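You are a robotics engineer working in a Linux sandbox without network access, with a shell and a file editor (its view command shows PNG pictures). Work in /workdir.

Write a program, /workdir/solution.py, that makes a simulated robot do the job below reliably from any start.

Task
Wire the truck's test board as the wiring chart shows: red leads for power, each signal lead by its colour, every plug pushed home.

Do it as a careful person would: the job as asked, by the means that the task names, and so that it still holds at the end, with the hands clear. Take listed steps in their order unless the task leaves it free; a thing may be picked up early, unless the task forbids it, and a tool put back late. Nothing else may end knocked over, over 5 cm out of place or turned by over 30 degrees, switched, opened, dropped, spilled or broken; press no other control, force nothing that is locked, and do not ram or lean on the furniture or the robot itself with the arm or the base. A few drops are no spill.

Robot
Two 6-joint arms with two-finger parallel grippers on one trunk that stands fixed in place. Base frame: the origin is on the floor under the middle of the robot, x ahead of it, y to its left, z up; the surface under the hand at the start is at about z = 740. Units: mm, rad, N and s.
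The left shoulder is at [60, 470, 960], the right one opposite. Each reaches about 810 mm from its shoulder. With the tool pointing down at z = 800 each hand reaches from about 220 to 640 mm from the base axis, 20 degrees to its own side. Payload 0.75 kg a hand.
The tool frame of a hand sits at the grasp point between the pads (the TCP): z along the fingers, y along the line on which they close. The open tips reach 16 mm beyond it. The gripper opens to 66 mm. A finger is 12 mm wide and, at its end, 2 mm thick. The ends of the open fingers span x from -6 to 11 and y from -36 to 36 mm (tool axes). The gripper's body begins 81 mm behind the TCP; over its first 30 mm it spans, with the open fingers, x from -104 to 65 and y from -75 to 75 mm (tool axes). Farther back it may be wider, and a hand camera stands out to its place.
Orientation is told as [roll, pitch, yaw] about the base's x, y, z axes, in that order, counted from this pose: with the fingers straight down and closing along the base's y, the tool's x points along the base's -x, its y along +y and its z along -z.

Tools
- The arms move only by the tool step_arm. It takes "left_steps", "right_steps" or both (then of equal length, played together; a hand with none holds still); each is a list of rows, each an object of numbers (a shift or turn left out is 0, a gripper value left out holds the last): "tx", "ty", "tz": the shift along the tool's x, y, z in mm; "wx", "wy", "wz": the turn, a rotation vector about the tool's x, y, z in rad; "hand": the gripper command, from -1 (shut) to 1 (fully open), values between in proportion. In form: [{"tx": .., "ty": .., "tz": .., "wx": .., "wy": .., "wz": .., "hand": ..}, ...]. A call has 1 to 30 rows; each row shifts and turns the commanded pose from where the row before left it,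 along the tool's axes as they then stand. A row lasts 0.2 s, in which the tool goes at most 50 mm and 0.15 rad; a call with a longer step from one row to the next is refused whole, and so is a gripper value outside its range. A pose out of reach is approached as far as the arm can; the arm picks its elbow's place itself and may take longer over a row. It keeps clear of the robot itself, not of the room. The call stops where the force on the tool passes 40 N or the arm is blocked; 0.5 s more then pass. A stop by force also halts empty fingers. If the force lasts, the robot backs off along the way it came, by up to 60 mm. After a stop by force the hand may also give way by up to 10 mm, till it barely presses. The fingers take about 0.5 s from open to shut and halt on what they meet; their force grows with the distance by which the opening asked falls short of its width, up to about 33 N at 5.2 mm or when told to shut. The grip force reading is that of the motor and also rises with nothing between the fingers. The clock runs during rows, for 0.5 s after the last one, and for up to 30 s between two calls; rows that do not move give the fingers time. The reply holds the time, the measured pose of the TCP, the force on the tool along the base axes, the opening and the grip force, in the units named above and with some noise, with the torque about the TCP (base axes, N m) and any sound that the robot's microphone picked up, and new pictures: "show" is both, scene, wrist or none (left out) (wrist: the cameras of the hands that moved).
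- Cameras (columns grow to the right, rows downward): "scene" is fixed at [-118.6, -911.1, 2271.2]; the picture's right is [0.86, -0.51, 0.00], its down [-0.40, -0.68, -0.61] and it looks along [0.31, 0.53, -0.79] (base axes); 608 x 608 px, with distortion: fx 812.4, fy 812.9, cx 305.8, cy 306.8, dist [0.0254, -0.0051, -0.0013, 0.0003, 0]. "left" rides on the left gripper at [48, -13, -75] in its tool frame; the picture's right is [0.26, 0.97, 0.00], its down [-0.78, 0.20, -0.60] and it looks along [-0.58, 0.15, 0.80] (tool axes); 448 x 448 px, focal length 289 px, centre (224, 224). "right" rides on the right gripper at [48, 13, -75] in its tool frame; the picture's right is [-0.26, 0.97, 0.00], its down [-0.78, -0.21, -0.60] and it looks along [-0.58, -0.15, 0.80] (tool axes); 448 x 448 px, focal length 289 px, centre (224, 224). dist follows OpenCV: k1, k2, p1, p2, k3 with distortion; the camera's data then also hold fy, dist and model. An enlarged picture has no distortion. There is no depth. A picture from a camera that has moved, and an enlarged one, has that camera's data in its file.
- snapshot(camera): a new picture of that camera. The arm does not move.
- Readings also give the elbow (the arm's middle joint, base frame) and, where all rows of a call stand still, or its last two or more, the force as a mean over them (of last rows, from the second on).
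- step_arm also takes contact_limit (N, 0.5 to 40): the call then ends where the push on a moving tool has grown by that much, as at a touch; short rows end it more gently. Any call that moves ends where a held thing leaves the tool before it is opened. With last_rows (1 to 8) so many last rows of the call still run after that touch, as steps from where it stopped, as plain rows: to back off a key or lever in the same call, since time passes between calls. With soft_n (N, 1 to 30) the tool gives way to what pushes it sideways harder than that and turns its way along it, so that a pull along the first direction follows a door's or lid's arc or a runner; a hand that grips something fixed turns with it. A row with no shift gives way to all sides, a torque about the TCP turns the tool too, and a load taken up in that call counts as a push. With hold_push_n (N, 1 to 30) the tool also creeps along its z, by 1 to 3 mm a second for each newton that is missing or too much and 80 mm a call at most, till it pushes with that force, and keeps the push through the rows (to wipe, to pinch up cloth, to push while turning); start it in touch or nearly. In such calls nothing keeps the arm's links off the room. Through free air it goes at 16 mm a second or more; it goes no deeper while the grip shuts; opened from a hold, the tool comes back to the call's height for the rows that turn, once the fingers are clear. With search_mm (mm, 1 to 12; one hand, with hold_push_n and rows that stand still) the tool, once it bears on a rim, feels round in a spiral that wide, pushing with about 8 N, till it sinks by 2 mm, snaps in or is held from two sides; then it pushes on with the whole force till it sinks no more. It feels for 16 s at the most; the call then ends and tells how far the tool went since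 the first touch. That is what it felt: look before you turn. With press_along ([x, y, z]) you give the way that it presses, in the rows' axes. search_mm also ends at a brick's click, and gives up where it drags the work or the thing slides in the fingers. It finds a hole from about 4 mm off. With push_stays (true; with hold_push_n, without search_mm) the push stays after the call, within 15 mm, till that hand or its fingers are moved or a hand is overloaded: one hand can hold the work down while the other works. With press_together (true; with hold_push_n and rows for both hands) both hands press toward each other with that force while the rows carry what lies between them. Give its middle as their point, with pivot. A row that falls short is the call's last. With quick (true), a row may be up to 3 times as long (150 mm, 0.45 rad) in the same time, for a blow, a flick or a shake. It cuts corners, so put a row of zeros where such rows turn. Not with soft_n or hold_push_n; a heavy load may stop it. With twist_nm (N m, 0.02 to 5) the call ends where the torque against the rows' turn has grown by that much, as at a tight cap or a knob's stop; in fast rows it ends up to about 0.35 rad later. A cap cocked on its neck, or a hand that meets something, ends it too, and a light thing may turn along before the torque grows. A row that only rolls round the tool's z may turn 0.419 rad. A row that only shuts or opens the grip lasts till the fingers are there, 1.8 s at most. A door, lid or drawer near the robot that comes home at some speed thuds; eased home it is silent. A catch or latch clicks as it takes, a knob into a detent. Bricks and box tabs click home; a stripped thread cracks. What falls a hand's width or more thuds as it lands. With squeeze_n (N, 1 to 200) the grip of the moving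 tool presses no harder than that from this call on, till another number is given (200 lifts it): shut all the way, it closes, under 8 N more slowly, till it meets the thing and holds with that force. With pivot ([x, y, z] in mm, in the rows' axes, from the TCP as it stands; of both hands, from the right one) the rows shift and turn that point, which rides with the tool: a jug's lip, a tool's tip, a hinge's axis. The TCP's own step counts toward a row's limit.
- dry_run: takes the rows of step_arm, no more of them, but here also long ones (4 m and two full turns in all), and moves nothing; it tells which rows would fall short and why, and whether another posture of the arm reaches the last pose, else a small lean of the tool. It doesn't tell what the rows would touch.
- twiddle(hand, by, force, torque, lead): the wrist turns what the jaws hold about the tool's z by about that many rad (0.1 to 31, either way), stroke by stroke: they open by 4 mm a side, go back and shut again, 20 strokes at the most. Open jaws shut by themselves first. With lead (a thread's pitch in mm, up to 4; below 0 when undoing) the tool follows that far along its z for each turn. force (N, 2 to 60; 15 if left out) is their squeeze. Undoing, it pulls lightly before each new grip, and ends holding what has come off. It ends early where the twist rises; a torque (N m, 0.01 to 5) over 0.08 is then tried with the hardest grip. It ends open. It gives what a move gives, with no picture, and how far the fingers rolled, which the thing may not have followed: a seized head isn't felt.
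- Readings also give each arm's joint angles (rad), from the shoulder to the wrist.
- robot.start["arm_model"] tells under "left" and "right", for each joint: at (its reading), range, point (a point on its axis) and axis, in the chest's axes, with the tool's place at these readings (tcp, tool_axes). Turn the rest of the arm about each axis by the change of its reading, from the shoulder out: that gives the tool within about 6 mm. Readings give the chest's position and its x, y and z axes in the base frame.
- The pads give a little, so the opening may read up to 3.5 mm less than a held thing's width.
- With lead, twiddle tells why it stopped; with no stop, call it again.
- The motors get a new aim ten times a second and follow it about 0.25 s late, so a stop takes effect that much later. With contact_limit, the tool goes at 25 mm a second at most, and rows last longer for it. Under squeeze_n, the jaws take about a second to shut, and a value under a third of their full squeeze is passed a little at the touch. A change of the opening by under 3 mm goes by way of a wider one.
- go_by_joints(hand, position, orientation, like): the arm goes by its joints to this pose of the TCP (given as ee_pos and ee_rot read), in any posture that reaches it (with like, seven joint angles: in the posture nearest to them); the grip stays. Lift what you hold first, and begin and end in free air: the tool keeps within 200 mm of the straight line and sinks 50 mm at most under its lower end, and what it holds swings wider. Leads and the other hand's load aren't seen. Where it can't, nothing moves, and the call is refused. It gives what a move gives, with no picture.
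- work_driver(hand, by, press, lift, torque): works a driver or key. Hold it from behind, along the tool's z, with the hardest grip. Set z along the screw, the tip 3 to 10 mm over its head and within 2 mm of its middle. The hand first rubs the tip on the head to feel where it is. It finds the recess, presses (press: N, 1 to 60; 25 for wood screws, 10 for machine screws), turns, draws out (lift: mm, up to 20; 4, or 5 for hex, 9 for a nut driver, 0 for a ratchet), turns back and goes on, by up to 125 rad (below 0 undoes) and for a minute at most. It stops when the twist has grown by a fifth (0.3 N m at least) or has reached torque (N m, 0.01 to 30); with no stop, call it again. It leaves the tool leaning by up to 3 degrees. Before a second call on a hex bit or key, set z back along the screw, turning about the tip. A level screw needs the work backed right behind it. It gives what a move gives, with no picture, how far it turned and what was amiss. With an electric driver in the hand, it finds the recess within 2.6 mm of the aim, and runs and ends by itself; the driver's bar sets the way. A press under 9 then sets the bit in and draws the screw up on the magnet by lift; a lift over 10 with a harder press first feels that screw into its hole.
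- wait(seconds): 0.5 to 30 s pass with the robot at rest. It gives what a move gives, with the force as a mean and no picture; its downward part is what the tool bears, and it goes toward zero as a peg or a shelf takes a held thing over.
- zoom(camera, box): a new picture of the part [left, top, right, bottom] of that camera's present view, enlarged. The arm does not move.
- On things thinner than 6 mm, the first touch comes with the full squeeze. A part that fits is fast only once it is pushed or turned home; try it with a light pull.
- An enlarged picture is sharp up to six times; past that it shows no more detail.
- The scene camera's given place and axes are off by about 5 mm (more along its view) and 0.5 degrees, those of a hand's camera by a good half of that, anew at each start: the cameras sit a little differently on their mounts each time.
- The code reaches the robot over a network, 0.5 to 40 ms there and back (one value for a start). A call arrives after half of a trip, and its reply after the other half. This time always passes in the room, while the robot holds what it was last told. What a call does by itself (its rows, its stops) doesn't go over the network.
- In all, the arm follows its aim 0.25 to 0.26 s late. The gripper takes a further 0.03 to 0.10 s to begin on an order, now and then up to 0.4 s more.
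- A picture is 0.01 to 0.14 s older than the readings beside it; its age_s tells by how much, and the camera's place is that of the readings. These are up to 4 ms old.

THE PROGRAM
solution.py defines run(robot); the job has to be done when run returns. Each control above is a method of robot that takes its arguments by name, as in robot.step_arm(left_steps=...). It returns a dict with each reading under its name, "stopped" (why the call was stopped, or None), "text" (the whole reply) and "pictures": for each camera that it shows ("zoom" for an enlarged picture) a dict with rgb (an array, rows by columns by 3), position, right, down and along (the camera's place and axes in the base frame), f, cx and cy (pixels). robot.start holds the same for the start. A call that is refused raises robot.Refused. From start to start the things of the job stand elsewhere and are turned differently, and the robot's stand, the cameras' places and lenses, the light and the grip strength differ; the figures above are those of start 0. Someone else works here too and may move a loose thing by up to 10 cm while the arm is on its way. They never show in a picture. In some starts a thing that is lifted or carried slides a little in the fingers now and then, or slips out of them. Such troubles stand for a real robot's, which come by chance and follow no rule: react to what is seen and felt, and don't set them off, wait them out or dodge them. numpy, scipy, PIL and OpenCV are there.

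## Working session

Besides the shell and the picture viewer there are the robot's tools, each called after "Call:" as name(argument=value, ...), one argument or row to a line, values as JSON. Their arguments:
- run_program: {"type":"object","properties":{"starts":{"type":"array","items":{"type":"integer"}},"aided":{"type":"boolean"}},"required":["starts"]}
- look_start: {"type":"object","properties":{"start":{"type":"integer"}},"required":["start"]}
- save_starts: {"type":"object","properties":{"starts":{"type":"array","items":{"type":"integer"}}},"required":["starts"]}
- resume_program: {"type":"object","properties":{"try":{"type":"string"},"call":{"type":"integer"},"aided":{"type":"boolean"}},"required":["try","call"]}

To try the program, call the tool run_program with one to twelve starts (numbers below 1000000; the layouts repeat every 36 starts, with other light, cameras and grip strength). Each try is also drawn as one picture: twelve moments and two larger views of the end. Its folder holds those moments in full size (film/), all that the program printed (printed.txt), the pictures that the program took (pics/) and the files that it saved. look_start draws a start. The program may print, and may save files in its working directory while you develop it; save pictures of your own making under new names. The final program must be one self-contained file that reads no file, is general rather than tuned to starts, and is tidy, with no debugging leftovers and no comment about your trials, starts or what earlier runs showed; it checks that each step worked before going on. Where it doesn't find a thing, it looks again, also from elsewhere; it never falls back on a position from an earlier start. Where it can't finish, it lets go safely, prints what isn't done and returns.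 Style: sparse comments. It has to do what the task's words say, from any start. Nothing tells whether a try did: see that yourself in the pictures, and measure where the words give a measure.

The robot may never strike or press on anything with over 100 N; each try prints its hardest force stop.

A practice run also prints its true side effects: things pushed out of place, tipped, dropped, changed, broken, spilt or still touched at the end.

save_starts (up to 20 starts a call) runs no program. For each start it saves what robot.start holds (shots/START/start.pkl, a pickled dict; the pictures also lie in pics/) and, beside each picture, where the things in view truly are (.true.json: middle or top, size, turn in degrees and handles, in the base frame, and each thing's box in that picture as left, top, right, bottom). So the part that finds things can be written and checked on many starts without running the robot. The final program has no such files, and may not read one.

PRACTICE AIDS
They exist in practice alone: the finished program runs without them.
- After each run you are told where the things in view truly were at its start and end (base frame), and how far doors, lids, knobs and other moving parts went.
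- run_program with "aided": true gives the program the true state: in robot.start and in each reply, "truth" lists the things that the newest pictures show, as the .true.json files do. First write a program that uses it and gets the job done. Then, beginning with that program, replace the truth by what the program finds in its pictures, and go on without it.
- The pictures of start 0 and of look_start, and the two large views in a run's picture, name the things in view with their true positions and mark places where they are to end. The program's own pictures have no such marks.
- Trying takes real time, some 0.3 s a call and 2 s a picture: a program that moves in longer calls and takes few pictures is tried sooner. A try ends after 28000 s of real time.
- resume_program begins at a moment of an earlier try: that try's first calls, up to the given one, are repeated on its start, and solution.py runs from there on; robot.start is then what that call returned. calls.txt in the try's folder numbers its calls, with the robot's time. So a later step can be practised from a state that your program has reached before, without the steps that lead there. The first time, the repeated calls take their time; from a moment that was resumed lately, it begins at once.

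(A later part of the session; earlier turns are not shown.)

View /workdir/out/m.png

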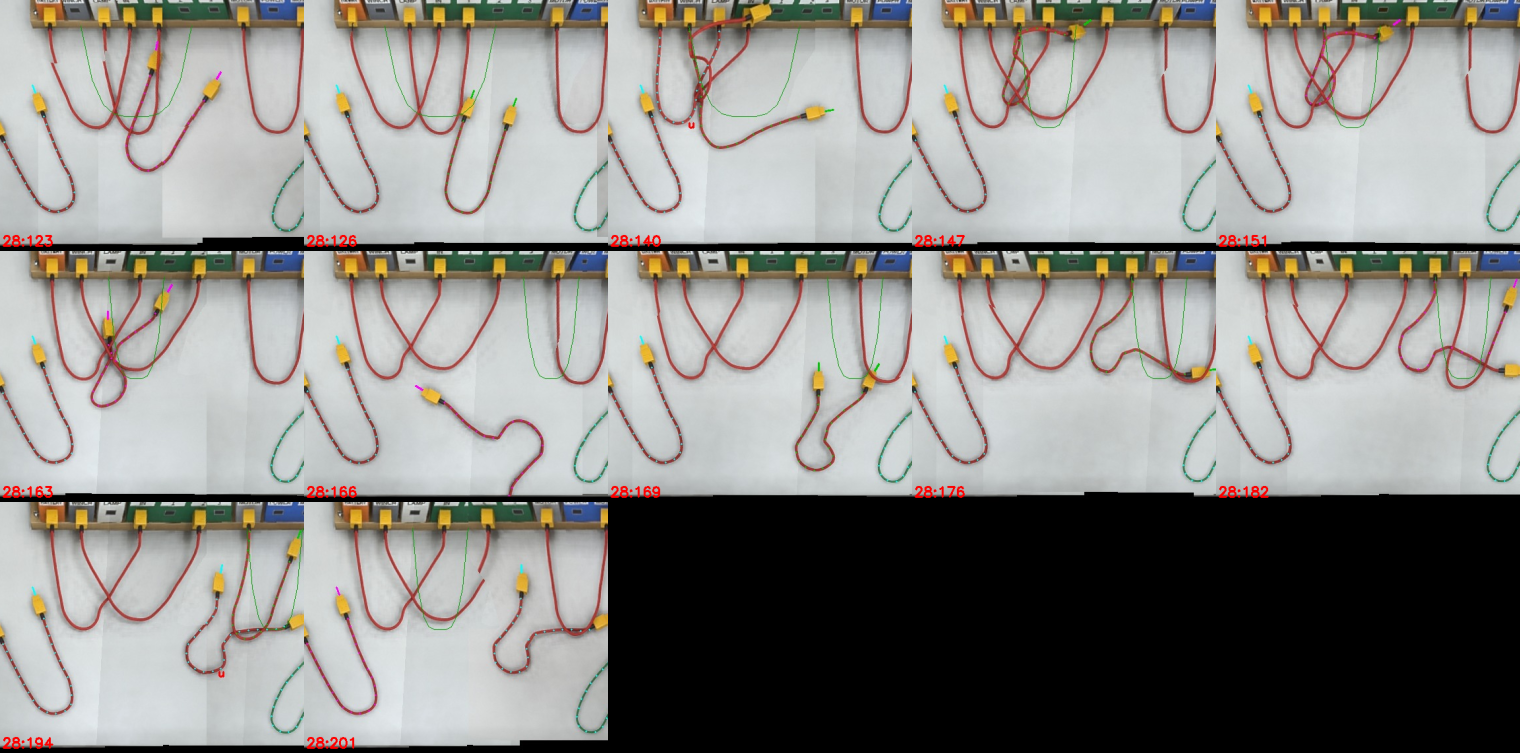

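```bash
cd /workdir/dev; python3 dv.py 27:28 127-130,170,171,177-180,164,167 raw; python3 n.py 27:28 716 750 full | grep -v -E 'sight|seat|height' | cut -c1-200;  python3 n.py 27:28 901 975 full | grep -v -E 'sight|seat|height' | cut -c1-200
```

```text
== 027_start28
716 v122 survey 78 2
716 v123 leads yel(-76,252|12|1.5/1,1.2/34) yel(-176,473|14|1.5/0,1.5/0) gre(-183,-3|14|1.5/0,1.5/0)
716 v123 goal yellow 5 17.3 ['yellow'] trouble 33.7
716 v123 shift cost 3.8
716 v123 PLAN shift yellow [-76.1 252.1] for yellow 5 1 ('left', 154) to [-130 190 -0.3]
725 v124 cable 0.92 0.0
730 v124 down [-0.1 0.1 -1 ] [-0.2 1.2 6.9] tilt 0.00
732 v124 pinched 2.4
742 v124 laid 2.4
749 v125 survey 221 2
749 v126 leads yel(-174,475|13|1.5/0,1.5/0) yel(-144,238|12|1.5/0,1.5/3) gre(-183,-3|14|1.5/0,1.5/0)
749 v126 goal yellow 1 7.1 [] trouble 6.5
749 v126 PLAN yellow 1 [-126 232] -20 deg cost 0.2 left lean 20 [-0 -0 -0] twist -0.0
== 027_start28
901 v162 survey 350 2
901 v163 leads yel(-103,315|20|1.5/0,1.5/6) yel(-176,475|13|1.5/0,1.5/0) gre(-182,-2|10|1.5/0,1.5/0)
901 v163 goal yellow 2 17.0 ['yellow'] trouble inf
901 v163 shift cost 11.4
901 v163 PLAN shift yellow [-102.6 315.2] for yellow 2 1 ('left', 174) to [-190 290 1.2]
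910 v164 cable 0.91 -1.5
915 v164 down [0.1 0.7 -1.2] [-0.5 1.2 6.2] tilt 0.00
917 v164 pinched 2.0
930 v164 laid 2.0
936 v165 survey 240 2
936 v166 leads yel(-140,413|11|1.5/0,1.5/0) yel1(-331,169|24|1.5/0) gre(-183,-1|9|1.5/0,1.5/0)
936 v166 goal yellow 6 20.1 ['yellow'] trouble inf
936 v166 shift cost 5.9
936 v166 PLAN shift yellow [-330.5 169 ] for yellow 6 1 ('left', 154) to [-120 160 0.3]
944 v167 cable 0.87 2.0
949 v167 down [1.3 0.3 0.6] [-0.7 1.5 7.6] tilt 0.00
951 v167 pinched 2.0
964 v167 laid 2.0
970 v168 survey 204 2
970 v169 leads yel(-180,160|28|1.3/14,1.5/0) yel(-177,474|13|1.5/0,1.5/0) gre(-183,-1|13|1.5/0,1.5/0)
970 v169 goal yellow 6 12.6 [] trouble 12.5
970 v169 PLAN yellow 6 [-160 160] 0 deg cost 0.0 left lean 30 [-0 -0 -0] twist 0.0
```

View /workdir/out/m.png

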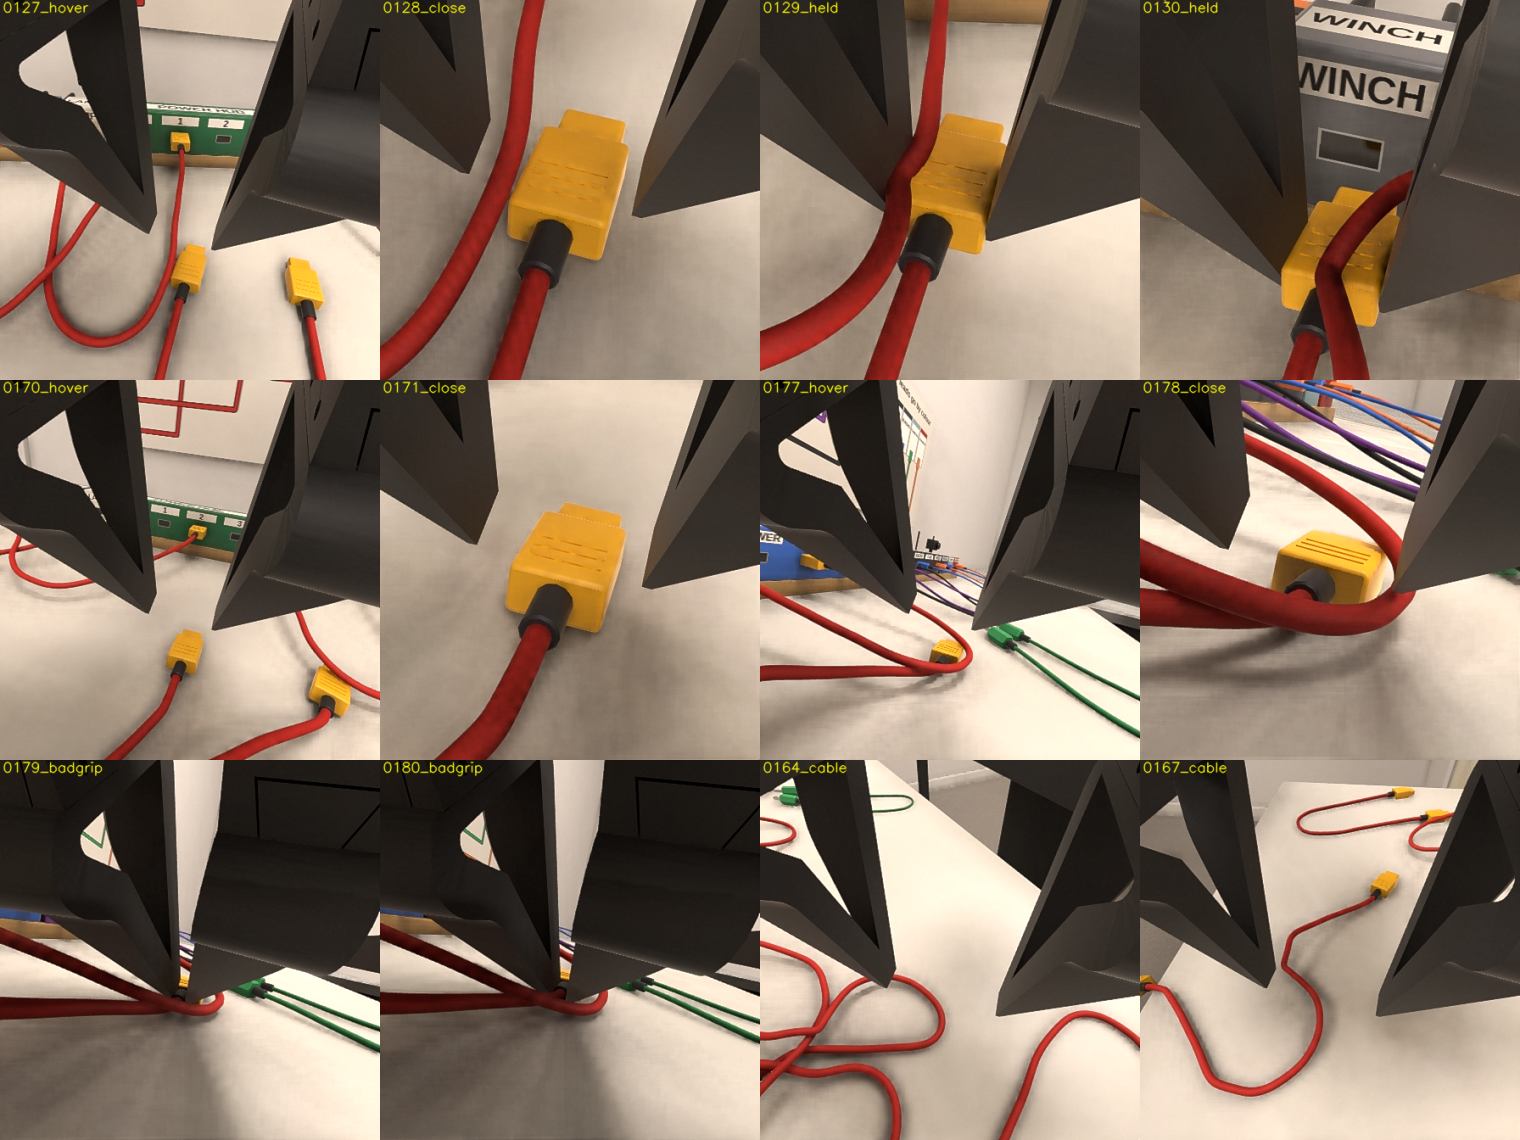

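```bash
cd /workdir; wc -l dev/p*.py dev/dbg.py solution.py; cat dev/build.sh; cat dev/p1_core.py
```

```text
   482 dev/p1_core.py
   223 dev/p1b_arm.py
   375 dev/p2_plugs.py
   427 dev/p3_task.py
   481 dev/p4_job.py
    48 dev/dbg.py
  2036 solution.py
  4072 total
#!/bin/bash
cd /workdir
if [ "$1" = final ]; then cat dev/p1_core.py dev/p1b_arm.py dev/p2_plugs.py dev/p3_task.py dev/p4_job.py | grep -v '#D$' > solution.py
else cat dev/p1_core.py dev/p1b_arm.py dev/p2_plugs.py dev/p3_task.py dev/p4_job.py dev/dbg.py $@ > solution.py; fi
python3 -m py_compile solution.py && wc -l solution.py
"""Wires the test board: finds each lead with the hand cameras, plugs in both ends and checks them.

All places are in the board's frame (mm): the origin is the middle of the row of sockets,
x goes into the board, y to the left and z up.
"""
import collections
import functools
import itertools

import cv2
import numpy as np
from scipy.ndimage import gaussian_filter1d, minimum_filter1d
from scipy.spatial import ConvexHull
from scipy.spatial.transform import Rotation

PITCH = 42.0
TABLE, TABLE_FRONT, TABLE_SIDE = -32.0, -330.0, 519.0
TOP = 22.0
HOUSINGS = [(0, 0, (190, 85, 30)), (1, 1, (88, 92, 102)), (2, 2, (175, 175, 168)), (3, 6, (28, 88, 55)),
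            (7, 7, (115, 117, 125)), (8, 10, (35, 70, 150)), (11, 11, (100, 42, 130)), (12, 16, (42, 43, 46)),
            (17, 17, (52, 58, 75)), (18, 18, (112, 142, 152)), (19, 19, (150, 38, 40))]
POWER_SOCKETS = 10

SIZE = 448
FOCAL = 288.6
GAMMA = 2.2
DOWN = np.diag([-1.0, 1.0, -1.0])
TIPS = np.array([3.3, 0.0, 16.0])
OPENING = 66.0
JOINTS = [0, 1, 3, 4, 5, 6]
STIFFNESS = np.array([75.0, 185.0, 150.0, 25.0, 100.0, 10.0])
X, Y, Z = np.eye(3)


# ---------------------------------------------------------------- geometry

def turn(vector):
    return cv2.Rodrigues(np.asarray(vector, float))[0]


def turn_of(R):
    return Rotation.from_matrix(R).as_rotvec()


def pose(R, p):
    M = np.eye(4)
    M[:3, :3], M[:3, 3] = R, p
    return M


def inverse(M):
    return pose(M[:3, :3].T, -M[:3, :3].T @ M[:3, 3])


def apply(M, points):
    return np.asarray(points, float) @ M[:3, :3].T + M[:3, 3]


def nudge(M, step):
    """Shifts a pose by step[:3] and turns it about its own origin by step[3:]."""
    return pose(turn(step[3:]) @ M[:3, :3], M[:3, 3] + step[:3])


def gap(A, B):
    """The step that takes pose B to pose A."""
    return np.r_[A[:3, 3] - B[:3, 3], turn_of(A[:3, :3] @ B[:3, :3].T)]


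def shifted(M, by):
    return pose(M[:3, :3], M[:3, 3] + by)


def axes(*columns):
    u, _, v = np.linalg.svd(np.array(columns, float).T)
    return u @ v


def unit(v):
    return v / np.maximum(np.linalg.norm(v, axis=-1, keepdims=True), 1e-9)


def wrap(angle):
    return (angle + np.pi) % (2 * np.pi) - np.pi


def heading_of(M):
    return np.arctan2(M[1, 0], M[0, 0])


def hand_at(point, yaw, lean):
    """The fingertips are at the point and point down, leaning by `lean` toward the heading `yaw`."""
    R = turn(Z * yaw) @ turn(-Y * lean) @ DOWN
    return pose(R, point - R @ TIPS)


def socket_y(k):
    return (9.5 - k) * PITCH


def sample(image, uv):
    count = uv.size // 2
    grid = np.zeros((count // 1024 + 1, 1024, 2), np.float32)
    grid.reshape(-1, 2)[:count] = uv.reshape(-1, 2)
    values = cv2.remap(image, grid, None, cv2.INTER_LINEAR, borderValue=(np.nan,) * 3)
    return values.reshape((-1,) + image.shape[2:])[:count].reshape(uv.shape[:-1] + image.shape[2:])


class View:
    """A picture of a hand camera; `cam` is the camera's pose in the board's frame."""

    def __init__(self, picture, arm):
        self.develop(picture['rgb'], arm.blur)
        self.f = picture['f']
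        self.centre = np.array([picture['cx'], picture['cy']]) - 0.5
        self.arm, self.width = arm, arm.width
        self.mount, self.cast, self.even = arm.mount, arm.cast, None
        self.cam = arm.tool() @ arm.mount
        self.free = self.finger_mask() == 0

    def develop(self, rgb, blur):
        """Undoes the blur of the lens, which acts on the light itself and not on the picture's values."""
        self.raw, self.blur = rgb, blur  #D
        light = (np.float32(rgb) / 255) ** GAMMA
        light = np.maximum(light - np.float32(blur / 2) * cv2.Laplacian(light, -1), 0.3 * light)
        self.rgb, self.light = 255 * light ** (1 / GAMMA), light.mean(2)

    def project(self, points, cam=None):
        cam = self.cam if cam is None else cam
        local = (points - cam[:3, 3]) @ cam[:3, :3]
        return local[..., :2] / np.maximum(local[..., 2:], 1.0) * self.f + self.centre

    def glimpse(self, image, points, steps, cam):
        """The image's values at the points, for each of several steps of the camera."""
        R = (Rotation.from_rotvec(steps[:, 3:]).as_matrix() @ cam[:3, :3]).astype(np.float32)
        local = (np.float32(points - cam[:3, 3]) - np.float32(steps[:, None, :3])) @ R
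        return sample(image, local[..., :2] / np.maximum(local[..., 2:], 1) * self.f + self.centre)

    def frames(self, points, margin=0, cam=None):
        """Tells which points lie within the picture, widened by a margin."""
        return (np.abs(self.project(points, cam) - SIZE / 2) < SIZE / 2 + margin).all(-1)

    def rays(self, uv):
        xy = (np.asarray(uv, float) - self.centre) / self.f
        return np.concatenate([xy, np.ones_like(xy[..., :1])], -1) @ self.cam[:3, :3].T

    def on_level(self, uv, z):
        ray = self.rays(uv)
        return self.cam[:3, 3] + ray * (z - self.cam[2, 3]) / np.minimum(ray[..., 2:], -1e-3)

    def motion(self, points, cam=None):
        """Pixels moved per mm that the points move, as 2 x 3 matrices."""
        cam = self.cam if cam is None else cam
        local = (points - cam[:3, 3]) @ cam[:3, :3]
        depth = np.maximum(local[:, 2, None, None], 1.0)
        return self.f / depth * (cam[:3, :2].T - local[:, :2, None] / depth * cam[:3, 2])

    def finger_mask(self, margin=0.5):
        mask = np.zeros((SIZE, SIZE), np.uint8)
        for side in (1, -1):
            for solid in FINGER:
                points = finger_points(solid, side, self.width)
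                hull = cv2.convexHull(np.round(self.project(points, self.mount) * 8).astype(np.int32))
                cv2.fillConvexPoly(mask, hull, 1, shift=3)
        reach = 2 * int(margin * self.f / 90 + 1) + 1
        return cv2.dilate(mask, cv2.getStructuringElement(cv2.MORPH_ELLIPSE, (reach, reach)))

    def cover(self, points):
        """Leaves out of account what the hull of these points hides."""
        mask = np.zeros((SIZE, SIZE), np.uint8)
        cv2.fillConvexPoly(mask, cv2.convexHull(self.project(points).astype(np.int32)), 1)
        self.free = self.free & (mask == 0)

    def masked(self, image):
        image = image.astype(np.float32)
        image[~self.free] = np.nan
        return image

    def balanced(self):
        """The picture with the table's grey at about one."""
        if self.even is None:
            rgb = self.rgb / self.cast
            grey = rgb.mean(2)[::4, ::4]
            self.even = rgb / np.float32(max(np.percentile(grey, 90), 60))
        return self.even

    def mixed(self, weights):
        return self.masked(self.balanced() @ np.float32(weights))


def strongest(response, offsets):
    """Place and height of each row's peak; the height is zero where there is none."""
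    valid = np.isfinite(response).all(1)
    response = np.nan_to_num(response)
    peak = response.argmax(1)
    valid &= (peak > 0) & (peak < response.shape[1] - 1)
    peak = np.clip(peak, 1, response.shape[1] - 2)
    a, b, c = (response[np.arange(len(peak)), peak + k] for k in (-1, 0, 1))
    place = offsets[peak] + 0.5 * (offsets[1] - offsets[0]) * (a - c) / np.minimum(a - 2 * b + c, -1e-6)
    return place, np.where(valid, b, 0.0)


def robust_fit(J, r, noise, prior_mean, prior_info):
    """Solves J x = r with a Gaussian prior, disregarding outliers."""
    x = np.zeros(J.shape[1])
    for scale in (4.0, 3.0, 2.0, 1.5, 1.5):
        weight = 1 / (1 + ((J @ x - r) / (scale * noise)) ** 2) / noise ** 2
        info = J.T @ (J * weight[:, None])
        x = np.linalg.solve(info + prior_info, J.T @ (weight * r) + prior_info @ prior_mean)
    return x, info, np.abs(J @ x - r) / noise


# ---------------------------------------------------------------- the fingers

# Blade and root of a finger: x from the tip's middle, depth from the gripping face, z.
FINGER = [np.array([[5, 0, 16], [-5, 0, 16], [5, 2, 16], [-5, 2, 16], [16.8, 5.4, -40], [16.5, 26.6, -40],
                    [-30, 7, -56], [-30, 33, -56]], float),
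          np.array([[x, y, z] for y in (9, 40) for x, z in
                    ((17, -39), (23, -43), (28, -52), (28, -60), (-30, -56))], float)]


def finger_points(points, side, width):
    points = np.asarray(points, float)
    return np.stack([points[..., 0] + TIPS[0], side * (points[..., 1] + width / 2), points[..., 2]], -1)


def study_fingers(view):
    """Finds the camera's true place on the gripper and its blur from the outlines of the open fingers."""
    outline = [((4.9, 2, 16), (11, 15.2, -14)), ((4.9, 0, 16), (-4.9, 0, 16)), ((-4.9, 0, 16), (-15.3, 2.9, -14))]
    points, along, inside = [], [], []
    for side in (1, -1):
        for ends in outline:
            a, b = finger_points(ends, side, view.width)
            for s in np.linspace(0.1, 0.9, 10):
                points.append(a + s * (b - a))
                along.append(unit(b - a))
                inside.append(finger_points((0, 4, -5), side, view.width))
    points, along, inside = np.array(points), np.array(along), np.array(inside)
    bright = np.minimum(view.rgb.max(2), 130)
    mount = nominal = view.arm.nominal_mount
    zoom = view.f / FOCAL
    for reach in (28, 16, 8, 4, 3):
        uv, motion = view.project(points, mount), view.motion(points, mount)
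        normal = unit(np.einsum('nij,nj->ni', motion, along))[:, ::-1] * [1, -1]
        normal *= np.sign(((uv - view.project(inside, mount)) * normal).sum(1))[:, None]
        offsets = np.arange(-reach * zoom, reach * zoom, 0.25)
        profile = sample(bright, uv[:, None] + normal[:, None] * offsets[:, None])
        place, height = strongest(gaussian_filter1d(profile, 4, order=1, mode='nearest'), offsets)
        seen = height > 2
        J = -np.einsum('ni,nij->nj', normal, motion)[seen]
        step, _, misfit = robust_fit(J, place[seen], reach * zoom / 10, nominal[:3, 3] - mount[:3, 3], np.eye(3) / 9)
        mount = shifted(mount, step)
    profile = sample(view.rgb.mean(2), uv[:, None] + normal[:, None] * offsets[:, None])
    fine, coarse = (gaussian_filter1d(profile, width, order=1, mode='nearest').max(1) for width in (2, 6))
    ratio = np.nanmedian(fine / np.maximum(coarse, 0.1)) ** 2
    return mount, np.clip(2 / (ratio - 1) - 0.5, 0, 0.8)


# ---------------------------------------------------------------- the board

def board_edges():
    """Short pieces of the edges of labels and holes: middle, half length as a vector, bright side."""
    pieces = []

    def outline(middle, u, v, sign):
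        for across, along in ((u, v), (-u, v), (v, u), (-v, u)):
            count = max(2, round(np.linalg.norm(along) / (3.5 if sign < 0 else 2)))
            for s in (np.arange(count) + 0.5) / count * 2 - 1:
                pieces.append((middle + across + s * along, 0.8 * along / count, sign * unit(across)))

    for first, last, colour in HOUSINGS:
        if min(colour) < 150:
            middle = (socket_y(first) + socket_y(last)) / 2
            outline(np.array([15.27, middle, 22.25]), 7.15 * X, (16.58 + (last - first) * PITCH / 2) * Y, -1)
        for k in range(first, last + 1):
            hole = socket_y(k) * Y
            if min(colour) < 150:
                outline(hole + 15.15 * Z, 4.06 * Z, 16.58 * Y, -1)
            if k < POWER_SOCKETS:
                outline(hole, 3.21 * Z, 6.56 * Y, 1)
            else:
                for angle in np.arange(6) * np.pi / 3:
                    out = np.cos(angle) * Z + np.sin(angle) * Y
                    pieces.append((hole + 2.12 * out, 0.4 * np.cross(X, out), out))
    return [np.array(column) for column in zip(*pieces)]


def board_colours():
    points, colours = [], []
    for first, last, colour in HOUSINGS:
        for y in np.arange(socket_y(last) - 14, socket_y(first) + 15, 7.0):
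            for z in (-11, -5, 5, 15):
                points.append((0, y, z))
                colours.append((150, 150, 150) if z > 11 else colour)
            for x in (2, 12, 19, 27):
                points.append((x, y, TOP))
                colours.append((185, 185, 185) if 8 < x < 22 else colour)
            points += [(1, y, -25), (-12, y, TABLE)]
            colours += [(115, 92, 58), (140, 140, 136)]
    return np.array(points, float), np.array(colours, np.float32)


EDGE_AT, EDGE_HALF, EDGE_BRIGHT = board_edges()
EDGE_UPRIGHT, EDGE_OF_HOLE = np.abs(EDGE_BRIGHT[:, 1]) > 0.6, EDGE_AT[:, 2] < 8
PAINT_AT, PAINT = board_colours()


def best_of(score, cov, first, brood):
    """Random search for the best step within a Gaussian spread; returns the step and its score."""
    root, rng = np.linalg.cholesky(cov), np.random.default_rng(0)
    tries = rng.normal(size=(first, len(cov))) * rng.uniform(0.7, 1.8, (first, 1))
    tries[0] = 0
    values = np.zeros(0)
    for k in range(9):
        fresh = tries[len(values):]
        scores = np.concatenate([score(part @ root.T) for part in np.array_split(fresh, len(fresh) // 500 + 1)])
        values = np.r_[values, scores - 0.003 * (fresh ** 2).sum(1)]
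        order = np.argsort(-values)[:12]
        spread = 0.35 * 0.7 ** k * rng.uniform(0.2, 1.5, (12 * brood, 1))
        children = np.repeat(tries[order], brood, 0) + spread * rng.normal(size=(12 * brood, len(cov)))
        tries, values = np.vstack([tries[order], children]), values[order]
    return root @ tries[0], values[0]


def match_colours(view, cov, doubt):
    """Rough camera pose from the row of coloured housings."""
    scale = view.f / np.linalg.norm(view.cam[[0, 2], 3])
    image = view.masked(cv2.GaussianBlur(view.rgb, (0, 0), 2.5 * scale))
    near = view.frames(PAINT_AT, 2 * doubt * scale)
    points, paint = PAINT_AT[near], PAINT[near]

    def score(steps):
        seen = view.glimpse(image, points, steps, view.cam)
        valid = np.isfinite(seen[..., 0]).astype(np.float32)
        seen = np.nan_to_num(seen)
        count = valid.sum(1)[:, None] + 1e-3
        mean_seen, mean_paint = np.ones(len(points), np.float32) @ seen / count, valid @ paint / count
        flat = seen.reshape(len(steps), -1)
        both = flat @ paint.ravel() - (count * mean_seen * mean_paint).sum(1)
        own = np.einsum('ij,ij->i', flat, flat) - (count * mean_seen ** 2).sum(1)
        model = valid @ (paint ** 2).sum(1) - (count * mean_paint ** 2).sum(1)
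        return both / np.sqrt(np.abs(own * model) + 1) * (count / (count + 25))[:, 0]

    step, likeness = best_of(score, cov, *((20000, 50) if doubt > 50 else (int(60 * doubt), 5)))
    return nudge(view.cam, step) if likeness > 0.4 else view.cam


def edges_in(view, cam, margin):
    """The pieces of edge that can be made out, a step of 1 mm across each as seen, and its length in pixels."""
    rays = EDGE_AT - cam[:3, 3]
    across = unit(np.cross(rays, EDGE_HALF))
    slant = (across * EDGE_BRIGHT).sum(1)
    scale = view.f / np.maximum(rays @ cam[:3, 2], 1.0)
    chosen = view.frames(EDGE_AT, margin, cam) & (np.abs(slant) * scale > np.where(EDGE_OF_HOLE, 1.5, 0.5))
    return np.flatnonzero(chosen), (across * np.sign(slant)[:, None])[chosen], scale[chosen]


def search_edges(view, start, cov, doubt):
    """Rough camera pose from the edges: those found count for a pose, those in sight but missing against it."""
    pieces, across, scale = edges_in(view, start, min(doubt * view.f / start[2, 3], 150))
    if len(pieces) < 6:
        return start, 0.0
    grey = view.masked(cv2.GaussianBlur(view.rgb.mean(2), (0, 0), max(0.2 * np.median(scale), 0.5)))
    step = across * np.maximum(0.45, 0.9 / scale)[:, None]
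    points = np.vstack([EDGE_AT[pieces] + step, EDGE_AT[pieces] - step])
    weight = (1 + EDGE_UPRIGHT[pieces] + 0.5 * EDGE_OF_HOLE[pieces]).astype(np.float32)
    weight /= 10 + np.sum(weight * np.isfinite(sample(grey, view.project(EDGE_AT[pieces], start))))

    def score(steps):
        bright, dark = np.split(view.glimpse(grey, points, steps, start), 2, axis=1)
        return np.nan_to_num(np.clip(5 * (bright - dark) / (bright + 20), 0, 1) - 0.3) @ weight

    step, value = best_of(score, cov, int(np.clip(150 * doubt ** 2, 1500, 30000)), 30)
    return nudge(start, step), value


def edge_misses(view, cam, reach):
    """For the pieces in sight: how far off each is found (NaN if it is not), and how that changes with the camera."""
    pieces, across, scale = edges_in(view, cam, -3)
    at, offsets = EDGE_AT[pieces], np.arange(-reach - 0.5, reach + 0.51, 0.1)
    spots = (at[:, None, None] + EDGE_HALF[pieces, None, None] * np.linspace(-1, 1, 5)[:, None, None]
             + across[:, None, None] * offsets[:, None])
    profile = sample(view.masked(view.light), view.project(spots, cam)).mean(1)
    gain = 2550 / GAMMA * (profile.mean(1, keepdims=True) + 1e-4) ** (1 / GAMMA - 1)
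    response = gain * gaussian_filter1d(profile, 2.0, axis=1, order=1, mode='nearest')[:, 5:-5]
    place, height = strongest(response, offsets[5:-5])
    J, clear = -np.hstack([across, np.cross(at - cam[:3, 3], across)]), np.isfinite(response).all(1)
    return pieces[clear], np.where(height > 15, place, np.nan)[clear], J[clear], scale[clear]


def fit_edges(view, cam, cov):
    """Camera pose and its information matrix from the board's edges, or None if too few of them fit."""
    for reach in (1.2, 0.8, 0.6, 0.6):
        pieces, place, J, scale = edge_misses(view, cam, reach)
        good = np.isfinite(place)
        noise = np.hypot(0.1, 0.25 / scale[good]) * reach / 0.6
        step, info, misfit = robust_fit(J[good], place[good], noise, gap(view.cam, cam), np.linalg.inv(cov))
        cam = nudge(cam, step)
    good[good] = misfit < 1.5
    judged = good | ~EDGE_OF_HOLE[pieces] | (len(pieces) < 20)
    upright = judged & EDGE_UPRIGHT[pieces]
    view.share = '%d/%d,%d/%d' % (good.sum(), judged.sum(), good[upright].sum(), upright.sum())  #D
    if good.sum() < 0.55 * judged.sum() + 2 or good[upright].sum() < 0.6 * upright.sum() - 1:
        return None
    return cam, info


def match_board(view, cov):
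    middle = np.median(EDGE_AT[view.frames(EDGE_AT)], axis=0) - view.cam[:3, 3]
    across = np.cross(np.eye(3), unit(middle))
    moves = np.hstack([across, np.cross(middle, across)])
    doubt = np.sqrt(np.trace(moves @ cov @ moves.T))
    view.doubt = doubt  #D
    if doubt < 4.5 or np.linalg.norm(middle) < 200:
        return fit_edges(view, search_edges(view, view.cam, cov, doubt)[0], cov)
    narrowed = np.linalg.inv(np.linalg.inv(cov) + moves.T @ moves / 2.5 ** 2)
    return fit_edges(view, search_edges(view, match_colours(view, cov, doubt), narrowed, 4.0)[0], cov)


def shows_hole(view, cam, socket):
    pieces, place, _, _ = edge_misses(view, cam, 0.6)
    own = EDGE_OF_HOLE[pieces] & (np.abs(EDGE_AT[pieces, 1] - socket_y(socket)) < 10)
    found = own & (np.abs(place) < 0.35)
    return found.sum() >= max(0.65 * own.sum(), 4) and (found & EDGE_UPRIGHT[pieces]).any()


class Calibration:
    """Kalman filter for the board's place (x, y, z, yaw) and the joints' reading errors of both arms."""

    def __init__(self):
        self.state = np.r_[500.0, 0.0, 740.0 - TABLE, 0.0, np.zeros(12)]
        joints = [0.012, 0.015, 0.02, 0.05, 0.05, 0.05]
        self.cov = np.diag(np.r_[60.0, 50.0, 3.0, 0.08, joints, joints] ** 2)

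    def board(self):
        return pose(turn(Z * self.state[3]), self.state[:3])

    def drift(self, part, travel):
        """Play and sag change with every move."""
        play = np.array([0.001, 0.001, 0.0015, 0.005, 0.004, 0.005])
        change = play ** 2 * (np.minimum(np.abs(travel) / 0.02, 1) ** 2 * 0.3 + 5 * np.abs(travel))
        self.cov[part, part] += np.diag(change + 1e-8)

    def sensitivity(self, view):
        arm, into = view.arm, inverse(self.board())[:3, :3]
        M, J = arm.forward(arm.q + self.state[arm.part])
        J[:3] += np.cross(J[3:].T, M[:3, :3] @ arm.mount[:3, 3]).T
        H = np.zeros((6, len(self.state)))
        H[:3, arm.part], H[3:, arm.part] = into @ J[:3], into @ J[3:]
        H[:3, :3] = -into
        H[:, 3] = -np.r_[np.cross(Z, view.cam[:3, 3]), Z]
        return H

    def sight(self, view, socket=None):
        """Places the view by the board in it and learns from that; tells whether the board (and socket) was found."""
        if view.frames(EDGE_AT).sum() < 12:
            return False
        H = self.sensitivity(view)
        floor = np.diag(np.r_[[0.1] * 3, [0.0007] * 3] ** 2)
        for doubt in (0.0, 0.025, 0.06):
            spread = self.cov.copy()
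            spread[view.arm.part, view.arm.part] += np.diag(doubt * np.array([0.2, 0.2, 0.3, 1, 1, 1])) ** 2
            cov = H @ spread @ H.T + floor
            match = match_board(view, cov)
            if match and (socket is None or shows_hole(view, match[0], socket)):
                break
        else:
            note('  sight failed', view.f // 1, getattr(view, 'share', ''), 'nohole' if match else '')  #D
            return False
        cam, info = match
        view.prior = view.cam, cov  #D
        note('  sight', view.f // 1, doubt, '%.1f' % view.doubt, view.share, 'chi %.1f' % np.sqrt(gap(cam, view.cam) @ np.linalg.solve(cov, gap(cam, view.cam))))  #D
        self.cov = spread
        weight = np.linalg.inv(cov)
        before = self.state.copy()
        for _ in range(3):
            miss = gap(cam, view.cam) + H @ (self.state - before)
            self.state = before + self.cov @ H.T @ weight @ miss
            view.cam = view.arm.tool() @ view.arm.mount
        known = weight - weight @ np.linalg.inv(weight + info / 3) @ weight
        self.cov = self.cov - self.cov @ H.T @ known @ H @ self.cov
        view.cam = cam
        return True
```

```bash
cd /workdir; cat dev/p1b_arm.py
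```

```text
# ---------------------------------------------------------------- the arms

class Trail:
    """Learns each joint's friction, and how far the robot's own aim has strayed from the one reckoned here."""

    def __init__(self):
        self.friction = np.array([2, 11, 6, 5, 4, 4]) * 1e-3
        self.noise = np.array([1.2, 1.8, 3, 4, 3, 4]) * 1e-3
        self.cov = np.array([np.diag([3 * n, n]) ** 2 for n in self.noise])

    def wander(self, amount):
        self.cov[:, 0, 0] += self.noise ** 2 * amount

    def learn(self, lag, way, exact):
        """Returns the stray of the aim."""
        stray = np.zeros(6)
        for j in np.flatnonzero(way):
            h = np.array([1, way[j]])
            variance = h @ self.cov[j] @ h + (self.noise[j] + (0 if exact else self.friction[j])) ** 2
            gain = self.cov[j] @ h / variance
            miss = np.clip(lag[j] - way[j] * self.friction[j], -4 * variance ** 0.5, 4 * variance ** 0.5)
            stray[j], self.friction[j] = gain[0] * miss, max(self.friction[j] + exact * gain[1] * miss, 0)
            self.cov[j] -= np.outer(gain, h @ self.cov[j])
        return stray


class Arm:
    def __init__(self, robot, name, calibration):
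        self.robot, self.name, self.calibration = robot, name, calibration
        self.side = s = 1 if name == 'left' else -1
        self.part = slice(4, 10) if name == 'left' else slice(10, 16)
        model = robot.start['arm_model'][name]
        points, self.q = np.array(model['point']), np.array(model['at'])[JOINTS]
        self.shoulder = points[1] + np.round(robot.start['chest position'])
        links = np.diff([points[1], points[3], points[5], model['tcp']], axis=0)
        self.upper, self.fore, self.hand = np.linalg.norm(links, axis=1)
        self.crank = np.arccos(links[0, 2] / self.upper) - self.q[1]
        self.nominal_mount = pose(axes((0.2561 * s, 0.9666, 0), (-0.7756, 0.2055 * s, -0.5968),
                                       (-0.5769, 0.1529 * s, 0.8024)), (48.3, -12.8 * s, -74.6))
        self.mount, self.blur, self.cast, self.bias = self.nominal_mount, 0.0, np.ones(3, np.float32), np.zeros(3)
        self.take(robot.start)
        self.aim, self.lag, self.way, self.trail, self.heard = self.q, np.zeros(6), np.zeros(6), Trail(), ''

    def forward(self, q):
        """The tool's pose in the base frame and its Jacobian."""
        up = -self.side * Z
        base = turn(up * q[0])
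        elbow = self.shoulder + self.upper * base @ turn(Y * (q[1] + self.crank)) @ Z
        forearm = base @ turn(Y * (q[1] + q[2])) @ turn(up * q[3])
        wrist = elbow + self.fore * forearm[:, 2]
        R = forearm @ turn(Y * q[4]) @ turn(up * q[5])
        tcp = wrist + self.hand * R[:, 2]
        hinges = np.array([up, base[:, 1], base[:, 1], forearm @ up, forearm[:, 1], R @ up])
        levers = tcp - np.array([self.shoulder, self.shoulder, elbow, wrist, wrist, wrist])
        return pose(R, tcp), np.vstack([np.cross(hinges, levers).T, hinges.T])

    def joints_for(self, target):
        """The joint readings at which the tool truly stands at `target`, or as near as the arm stretches."""
        M = self.calibration.board() @ target
        x, y, z = M[:3, 3] - self.hand * M[:3, 2] - self.shoulder
        a, b = self.upper, self.fore
        bend = np.arccos(np.clip((x * x + y * y + z * z - a * a - b * b) / (2 * a * b), -1, 1))
        tilt = np.arctan2(np.hypot(x, y), z) - np.arctan2(b * np.sin(bend), a + b * np.cos(bend))
        heading = np.arctan2(y, x)
        W = (turn(Z * heading) @ turn(Y * (tilt + bend))).T @ M[:3, :3]
        q = np.array([heading, tilt - self.crank, bend + self.crank, np.arctan2(W[1, 2], W[0, 2]),
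                      np.arccos(np.clip(W[2, 2], -1, 1)), np.arctan2(W[2, 1], -W[2, 0])])
        q[[0, 3, 5]] *= -self.side
        return q - self.calibration.state[self.part]

    def nearness(self, q):
        """By how much the gripper is too near the robot's body (mm); below zero where it is clear."""
        M = self.forward(q)[0]
        x, y, z = apply(M, TIPS)
        fingers = 200 + min(50 * abs(M[0, 1]), 36) + 62 * M[0, 2]
        body = 236 + 14 * (abs(y) > 290) + 30 * max(M[0, 0], 0) + 120 * M[0, 2]
        return max(fingers, body) - x - np.interp(z, (790, 860, 1100), (0, 25, 200))

    def strain(self, target):
        """Zero where the arm is at ease; it grows toward full stretch, a straight wrist, joints' ends and the body."""
        q = self.joints_for(target)
        level = np.array([q[1], -q[2], abs(q[3]), -q[4], q[4], abs(q[5]), -99])
        easy, limit = np.array([[1.0, -0.75, 1.4, -0.55, 1.9, 2.4, -14], [1.17, -0.42, 2.6, -0.12, 2.12, 2.95, -2]])
        if target[0, 3] + self.calibration.state[0] < 350:
            level[6] = self.nearness(q)
        excess = np.maximum((level - easy) / (limit - easy), 0)
        return 6 * np.sum(excess ** 2) if excess.max() < 1 else np.inf

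    def turns_freely(self, start, end):
        """Tells whether the wrist gets from one pose to the other without going the long way round."""
        return abs(self.joints_for(end)[5] - self.joints_for(start)[5]) < 3.3

    def tool(self):
        """The true pose of the tool in the board's frame."""
        return inverse(self.calibration.board()) @ self.forward(self.q + self.calibration.state[self.part])[0]

    def set_reading(self, M, q):
        here, J = self.forward(q)
        weight = np.r_[[0.012] * 3, [2.5] * 3]
        A = J * weight[:, None]
        q = q + np.linalg.solve(A.T @ A + np.eye(6) * 0.5, A.T @ (gap(M, here) * weight))
        self.calibration.drift(self.part, q - self.q)
        self.q = q

    def take(self, reply):
        def get(key):
            return np.array(reply[f'{self.name}_{key}'], float)

        self.set_reading(pose(Rotation.from_euler('xyz', get('ee_rot')).as_matrix() @ DOWN, get('ee_pos')),
                         get('joint angles')[JOINTS])
        self.width, self.force = float(get('grip_width')), get('contact_force')

    def leg(self, start, end, speed, ease):
        """Joint angles, one set a row, that carry the tool along a straight line while the wrist turns evenly."""
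        a, b = self.forward(start)[0], self.forward(end)[0]
        count = int(max(np.linalg.norm(gap(a, b)[:3]) / 20, np.abs(end - start).max() / 0.1)) + 1
        qs, poses, bend = [start], [a], np.zeros(6)
        for s in np.arange(1, count) / count:
            q = start + s * (end - start)
            for _ in range(2):
                M, J = self.forward(q + bend)
                A, miss = J[:3, :3], a[:3, 3] + s * (b - a)[:3, 3] - M[:3, 3]
                bend[:3] += np.linalg.solve(A.T @ A + 400 * np.eye(3), A.T @ miss)
            qs.append(q + bend)
            poses.append(M)
        qs, poses = np.array(qs + [end]), poses + [b]
        steps = np.array([gap(there, here) for here, there in zip(poses, poses[1:])])
        time = np.cumsum(np.max([np.linalg.norm(steps[:, :3], axis=1) / speed, np.linalg.norm(steps[:, 3:], axis=1)
                                 / 0.125, np.abs(np.diff(qs, axis=0)).max(1) / 0.25], 0) + 1e-6)
        rows = np.cumsum([0.6] + [1] * max(int(np.ceil(time[-1] - 0.6 - sum(ease))), 0) + ease)
        return np.array([np.interp(rows / rows[-1] * time[-1], np.r_[0, time], column) for column in qs.T]).T

    def play(self, aims, opening=None, rest=0, **options):
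        """Commands one set of joint angles a row; tells whether all rows ran."""
        rows, here = [], self.forward(self.aim)[0]
        for aim in aims:
            there = self.forward(aim)[0]
            step = gap(there, here)
            parts = int(max(np.linalg.norm(step[:3]) / 49.5, np.linalg.norm(step[3:]) / 0.148)) + 1
            for k in range(parts):
                R = turn(step[3:] * k / parts) @ here[:3, :3]
                values = np.r_[R.T @ step[:3], R.T @ step[3:]] / parts
                rows.append(dict(zip(('tx', 'ty', 'tz', 'wx', 'wy', 'wz'), values.tolist())))
            self.aim, here = aim, there
        rows += [{'tx': 0.0} for _ in range(rest)]
        if opening is not None:
            rows = rows or [{}]
            rows[len(rows) // 2]['hand'] = 2 * min(opening, OPENING) / OPENING - 1
        for first in range(0, len(rows), 30):
            reply = self.robot.step_arm(**{f'{self.name}_steps': rows[first:first + 30]}, **options)
            self.take(reply)
            self.heard += str(reply.get('heard', ''))
            if reply['stopped'] or any('out of reach' in key for key in reply):
                note('STOP', self.name, reply['stopped'], [k for k in reply if 'reach' in k], self.q, self.force)  #D
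                self.aim = self.q
                self.trail.wander(60)
                return False
        return True

    def go(self, *targets, speed=44.0, exact=False, again=False, **options):
        """Moves through poses or joint angles, leading each joint by what it will trail.

        An exact move eases out; made again, it allows for most of the lag that it had before.
        """
        qs, before = [self.q], self.q
        ease = [step / speed for step in (22, 11, 5, 3.5, 3, 2) if step < speed] if exact else [0.5, 0.2]
        for k, target in enumerate(targets):
            end = target if target.ndim == 1 else self.joints_for(target)
            qs.extend(self.leg(qs[-1], end, speed, ease if k == len(targets) - 1 else []))
        extra = (self.lag - self.way * self.trail.friction) * 0.6 * again
        anchor, self.way, aims = qs[0].copy(), np.zeros(6), []
        for q in qs[1:]:
            moves = np.abs(q - anchor) > 6e-4
            self.way[moves], anchor[moves] = np.sign(q - anchor)[moves], q[moves]
            aims.append(q + self.way * self.trail.friction + extra)
        done = self.play(aims, **options)
        self.moves.append((exact and done, before, qs[-1], self.aim, self.q, self.way.copy(), self.trail.friction.copy()))  #D
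        self.trail.wander(min(0.1 + 6 * np.abs(self.q - before).max(), 4))
        if done:
            self.aim = self.aim - self.trail.learn(self.aim - self.q, self.way, exact)
        self.lag = self.aim - self.q
        return done

    def press(self, target, point, force):
        """Goes on from an exact move and aims past the target, so that the soft joints give this force at a point."""
        q = self.joints_for(target)
        M, J = self.forward(q)
        force = self.calibration.board()[:3, :3] @ force
        torques = J.T @ np.r_[force, np.cross(M[:3, :3] @ point, force)] / 1000
        aim = q + self.lag + torques / STIFFNESS
        return self.play([(self.aim + aim) / 2, aim])

    def correct(self, shift):
        """Adds a small shift to the aim."""
        done = self.play([self.aim + self.joints_for(shifted(self.tool(), shift)) - self.joints_for(self.tool())])
        self.lag = self.aim - self.q
        return done

    def relax(self):
        """Takes the push off the joints."""
        return self.play([self.q])

    def grip(self, opening):
        return self.play([], opening)

    def look(self, box=None):
        if box is None:
            picture = self.robot.snapshot(camera=self.name)['pictures'][self.name]
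        else:
            picture = self.robot.zoom(camera=self.name, box=box)['pictures']['zoom']
        cam = pose(axes(picture['right'], picture['down'], picture['along']), picture['position'])
        self.set_reading(cam @ inverse(self.nominal_mount), self.q)
        return View(picture, self)

    def look_at(self, point, size):
        """An enlarged picture, `size` pixels of the whole view wide, around a point."""
        local = apply(inverse(self.tool() @ self.mount), point)
        size = int(np.clip(size, SIZE // 6 + 1, SIZE))
        corner = np.clip(local[:2] / max(local[2], 1.0) * FOCAL + SIZE / 2 - size / 2, 0, SIZE - size)
        left, top = (int(v) for v in corner)
        return self.look([left, top, left + size, top + size])
```

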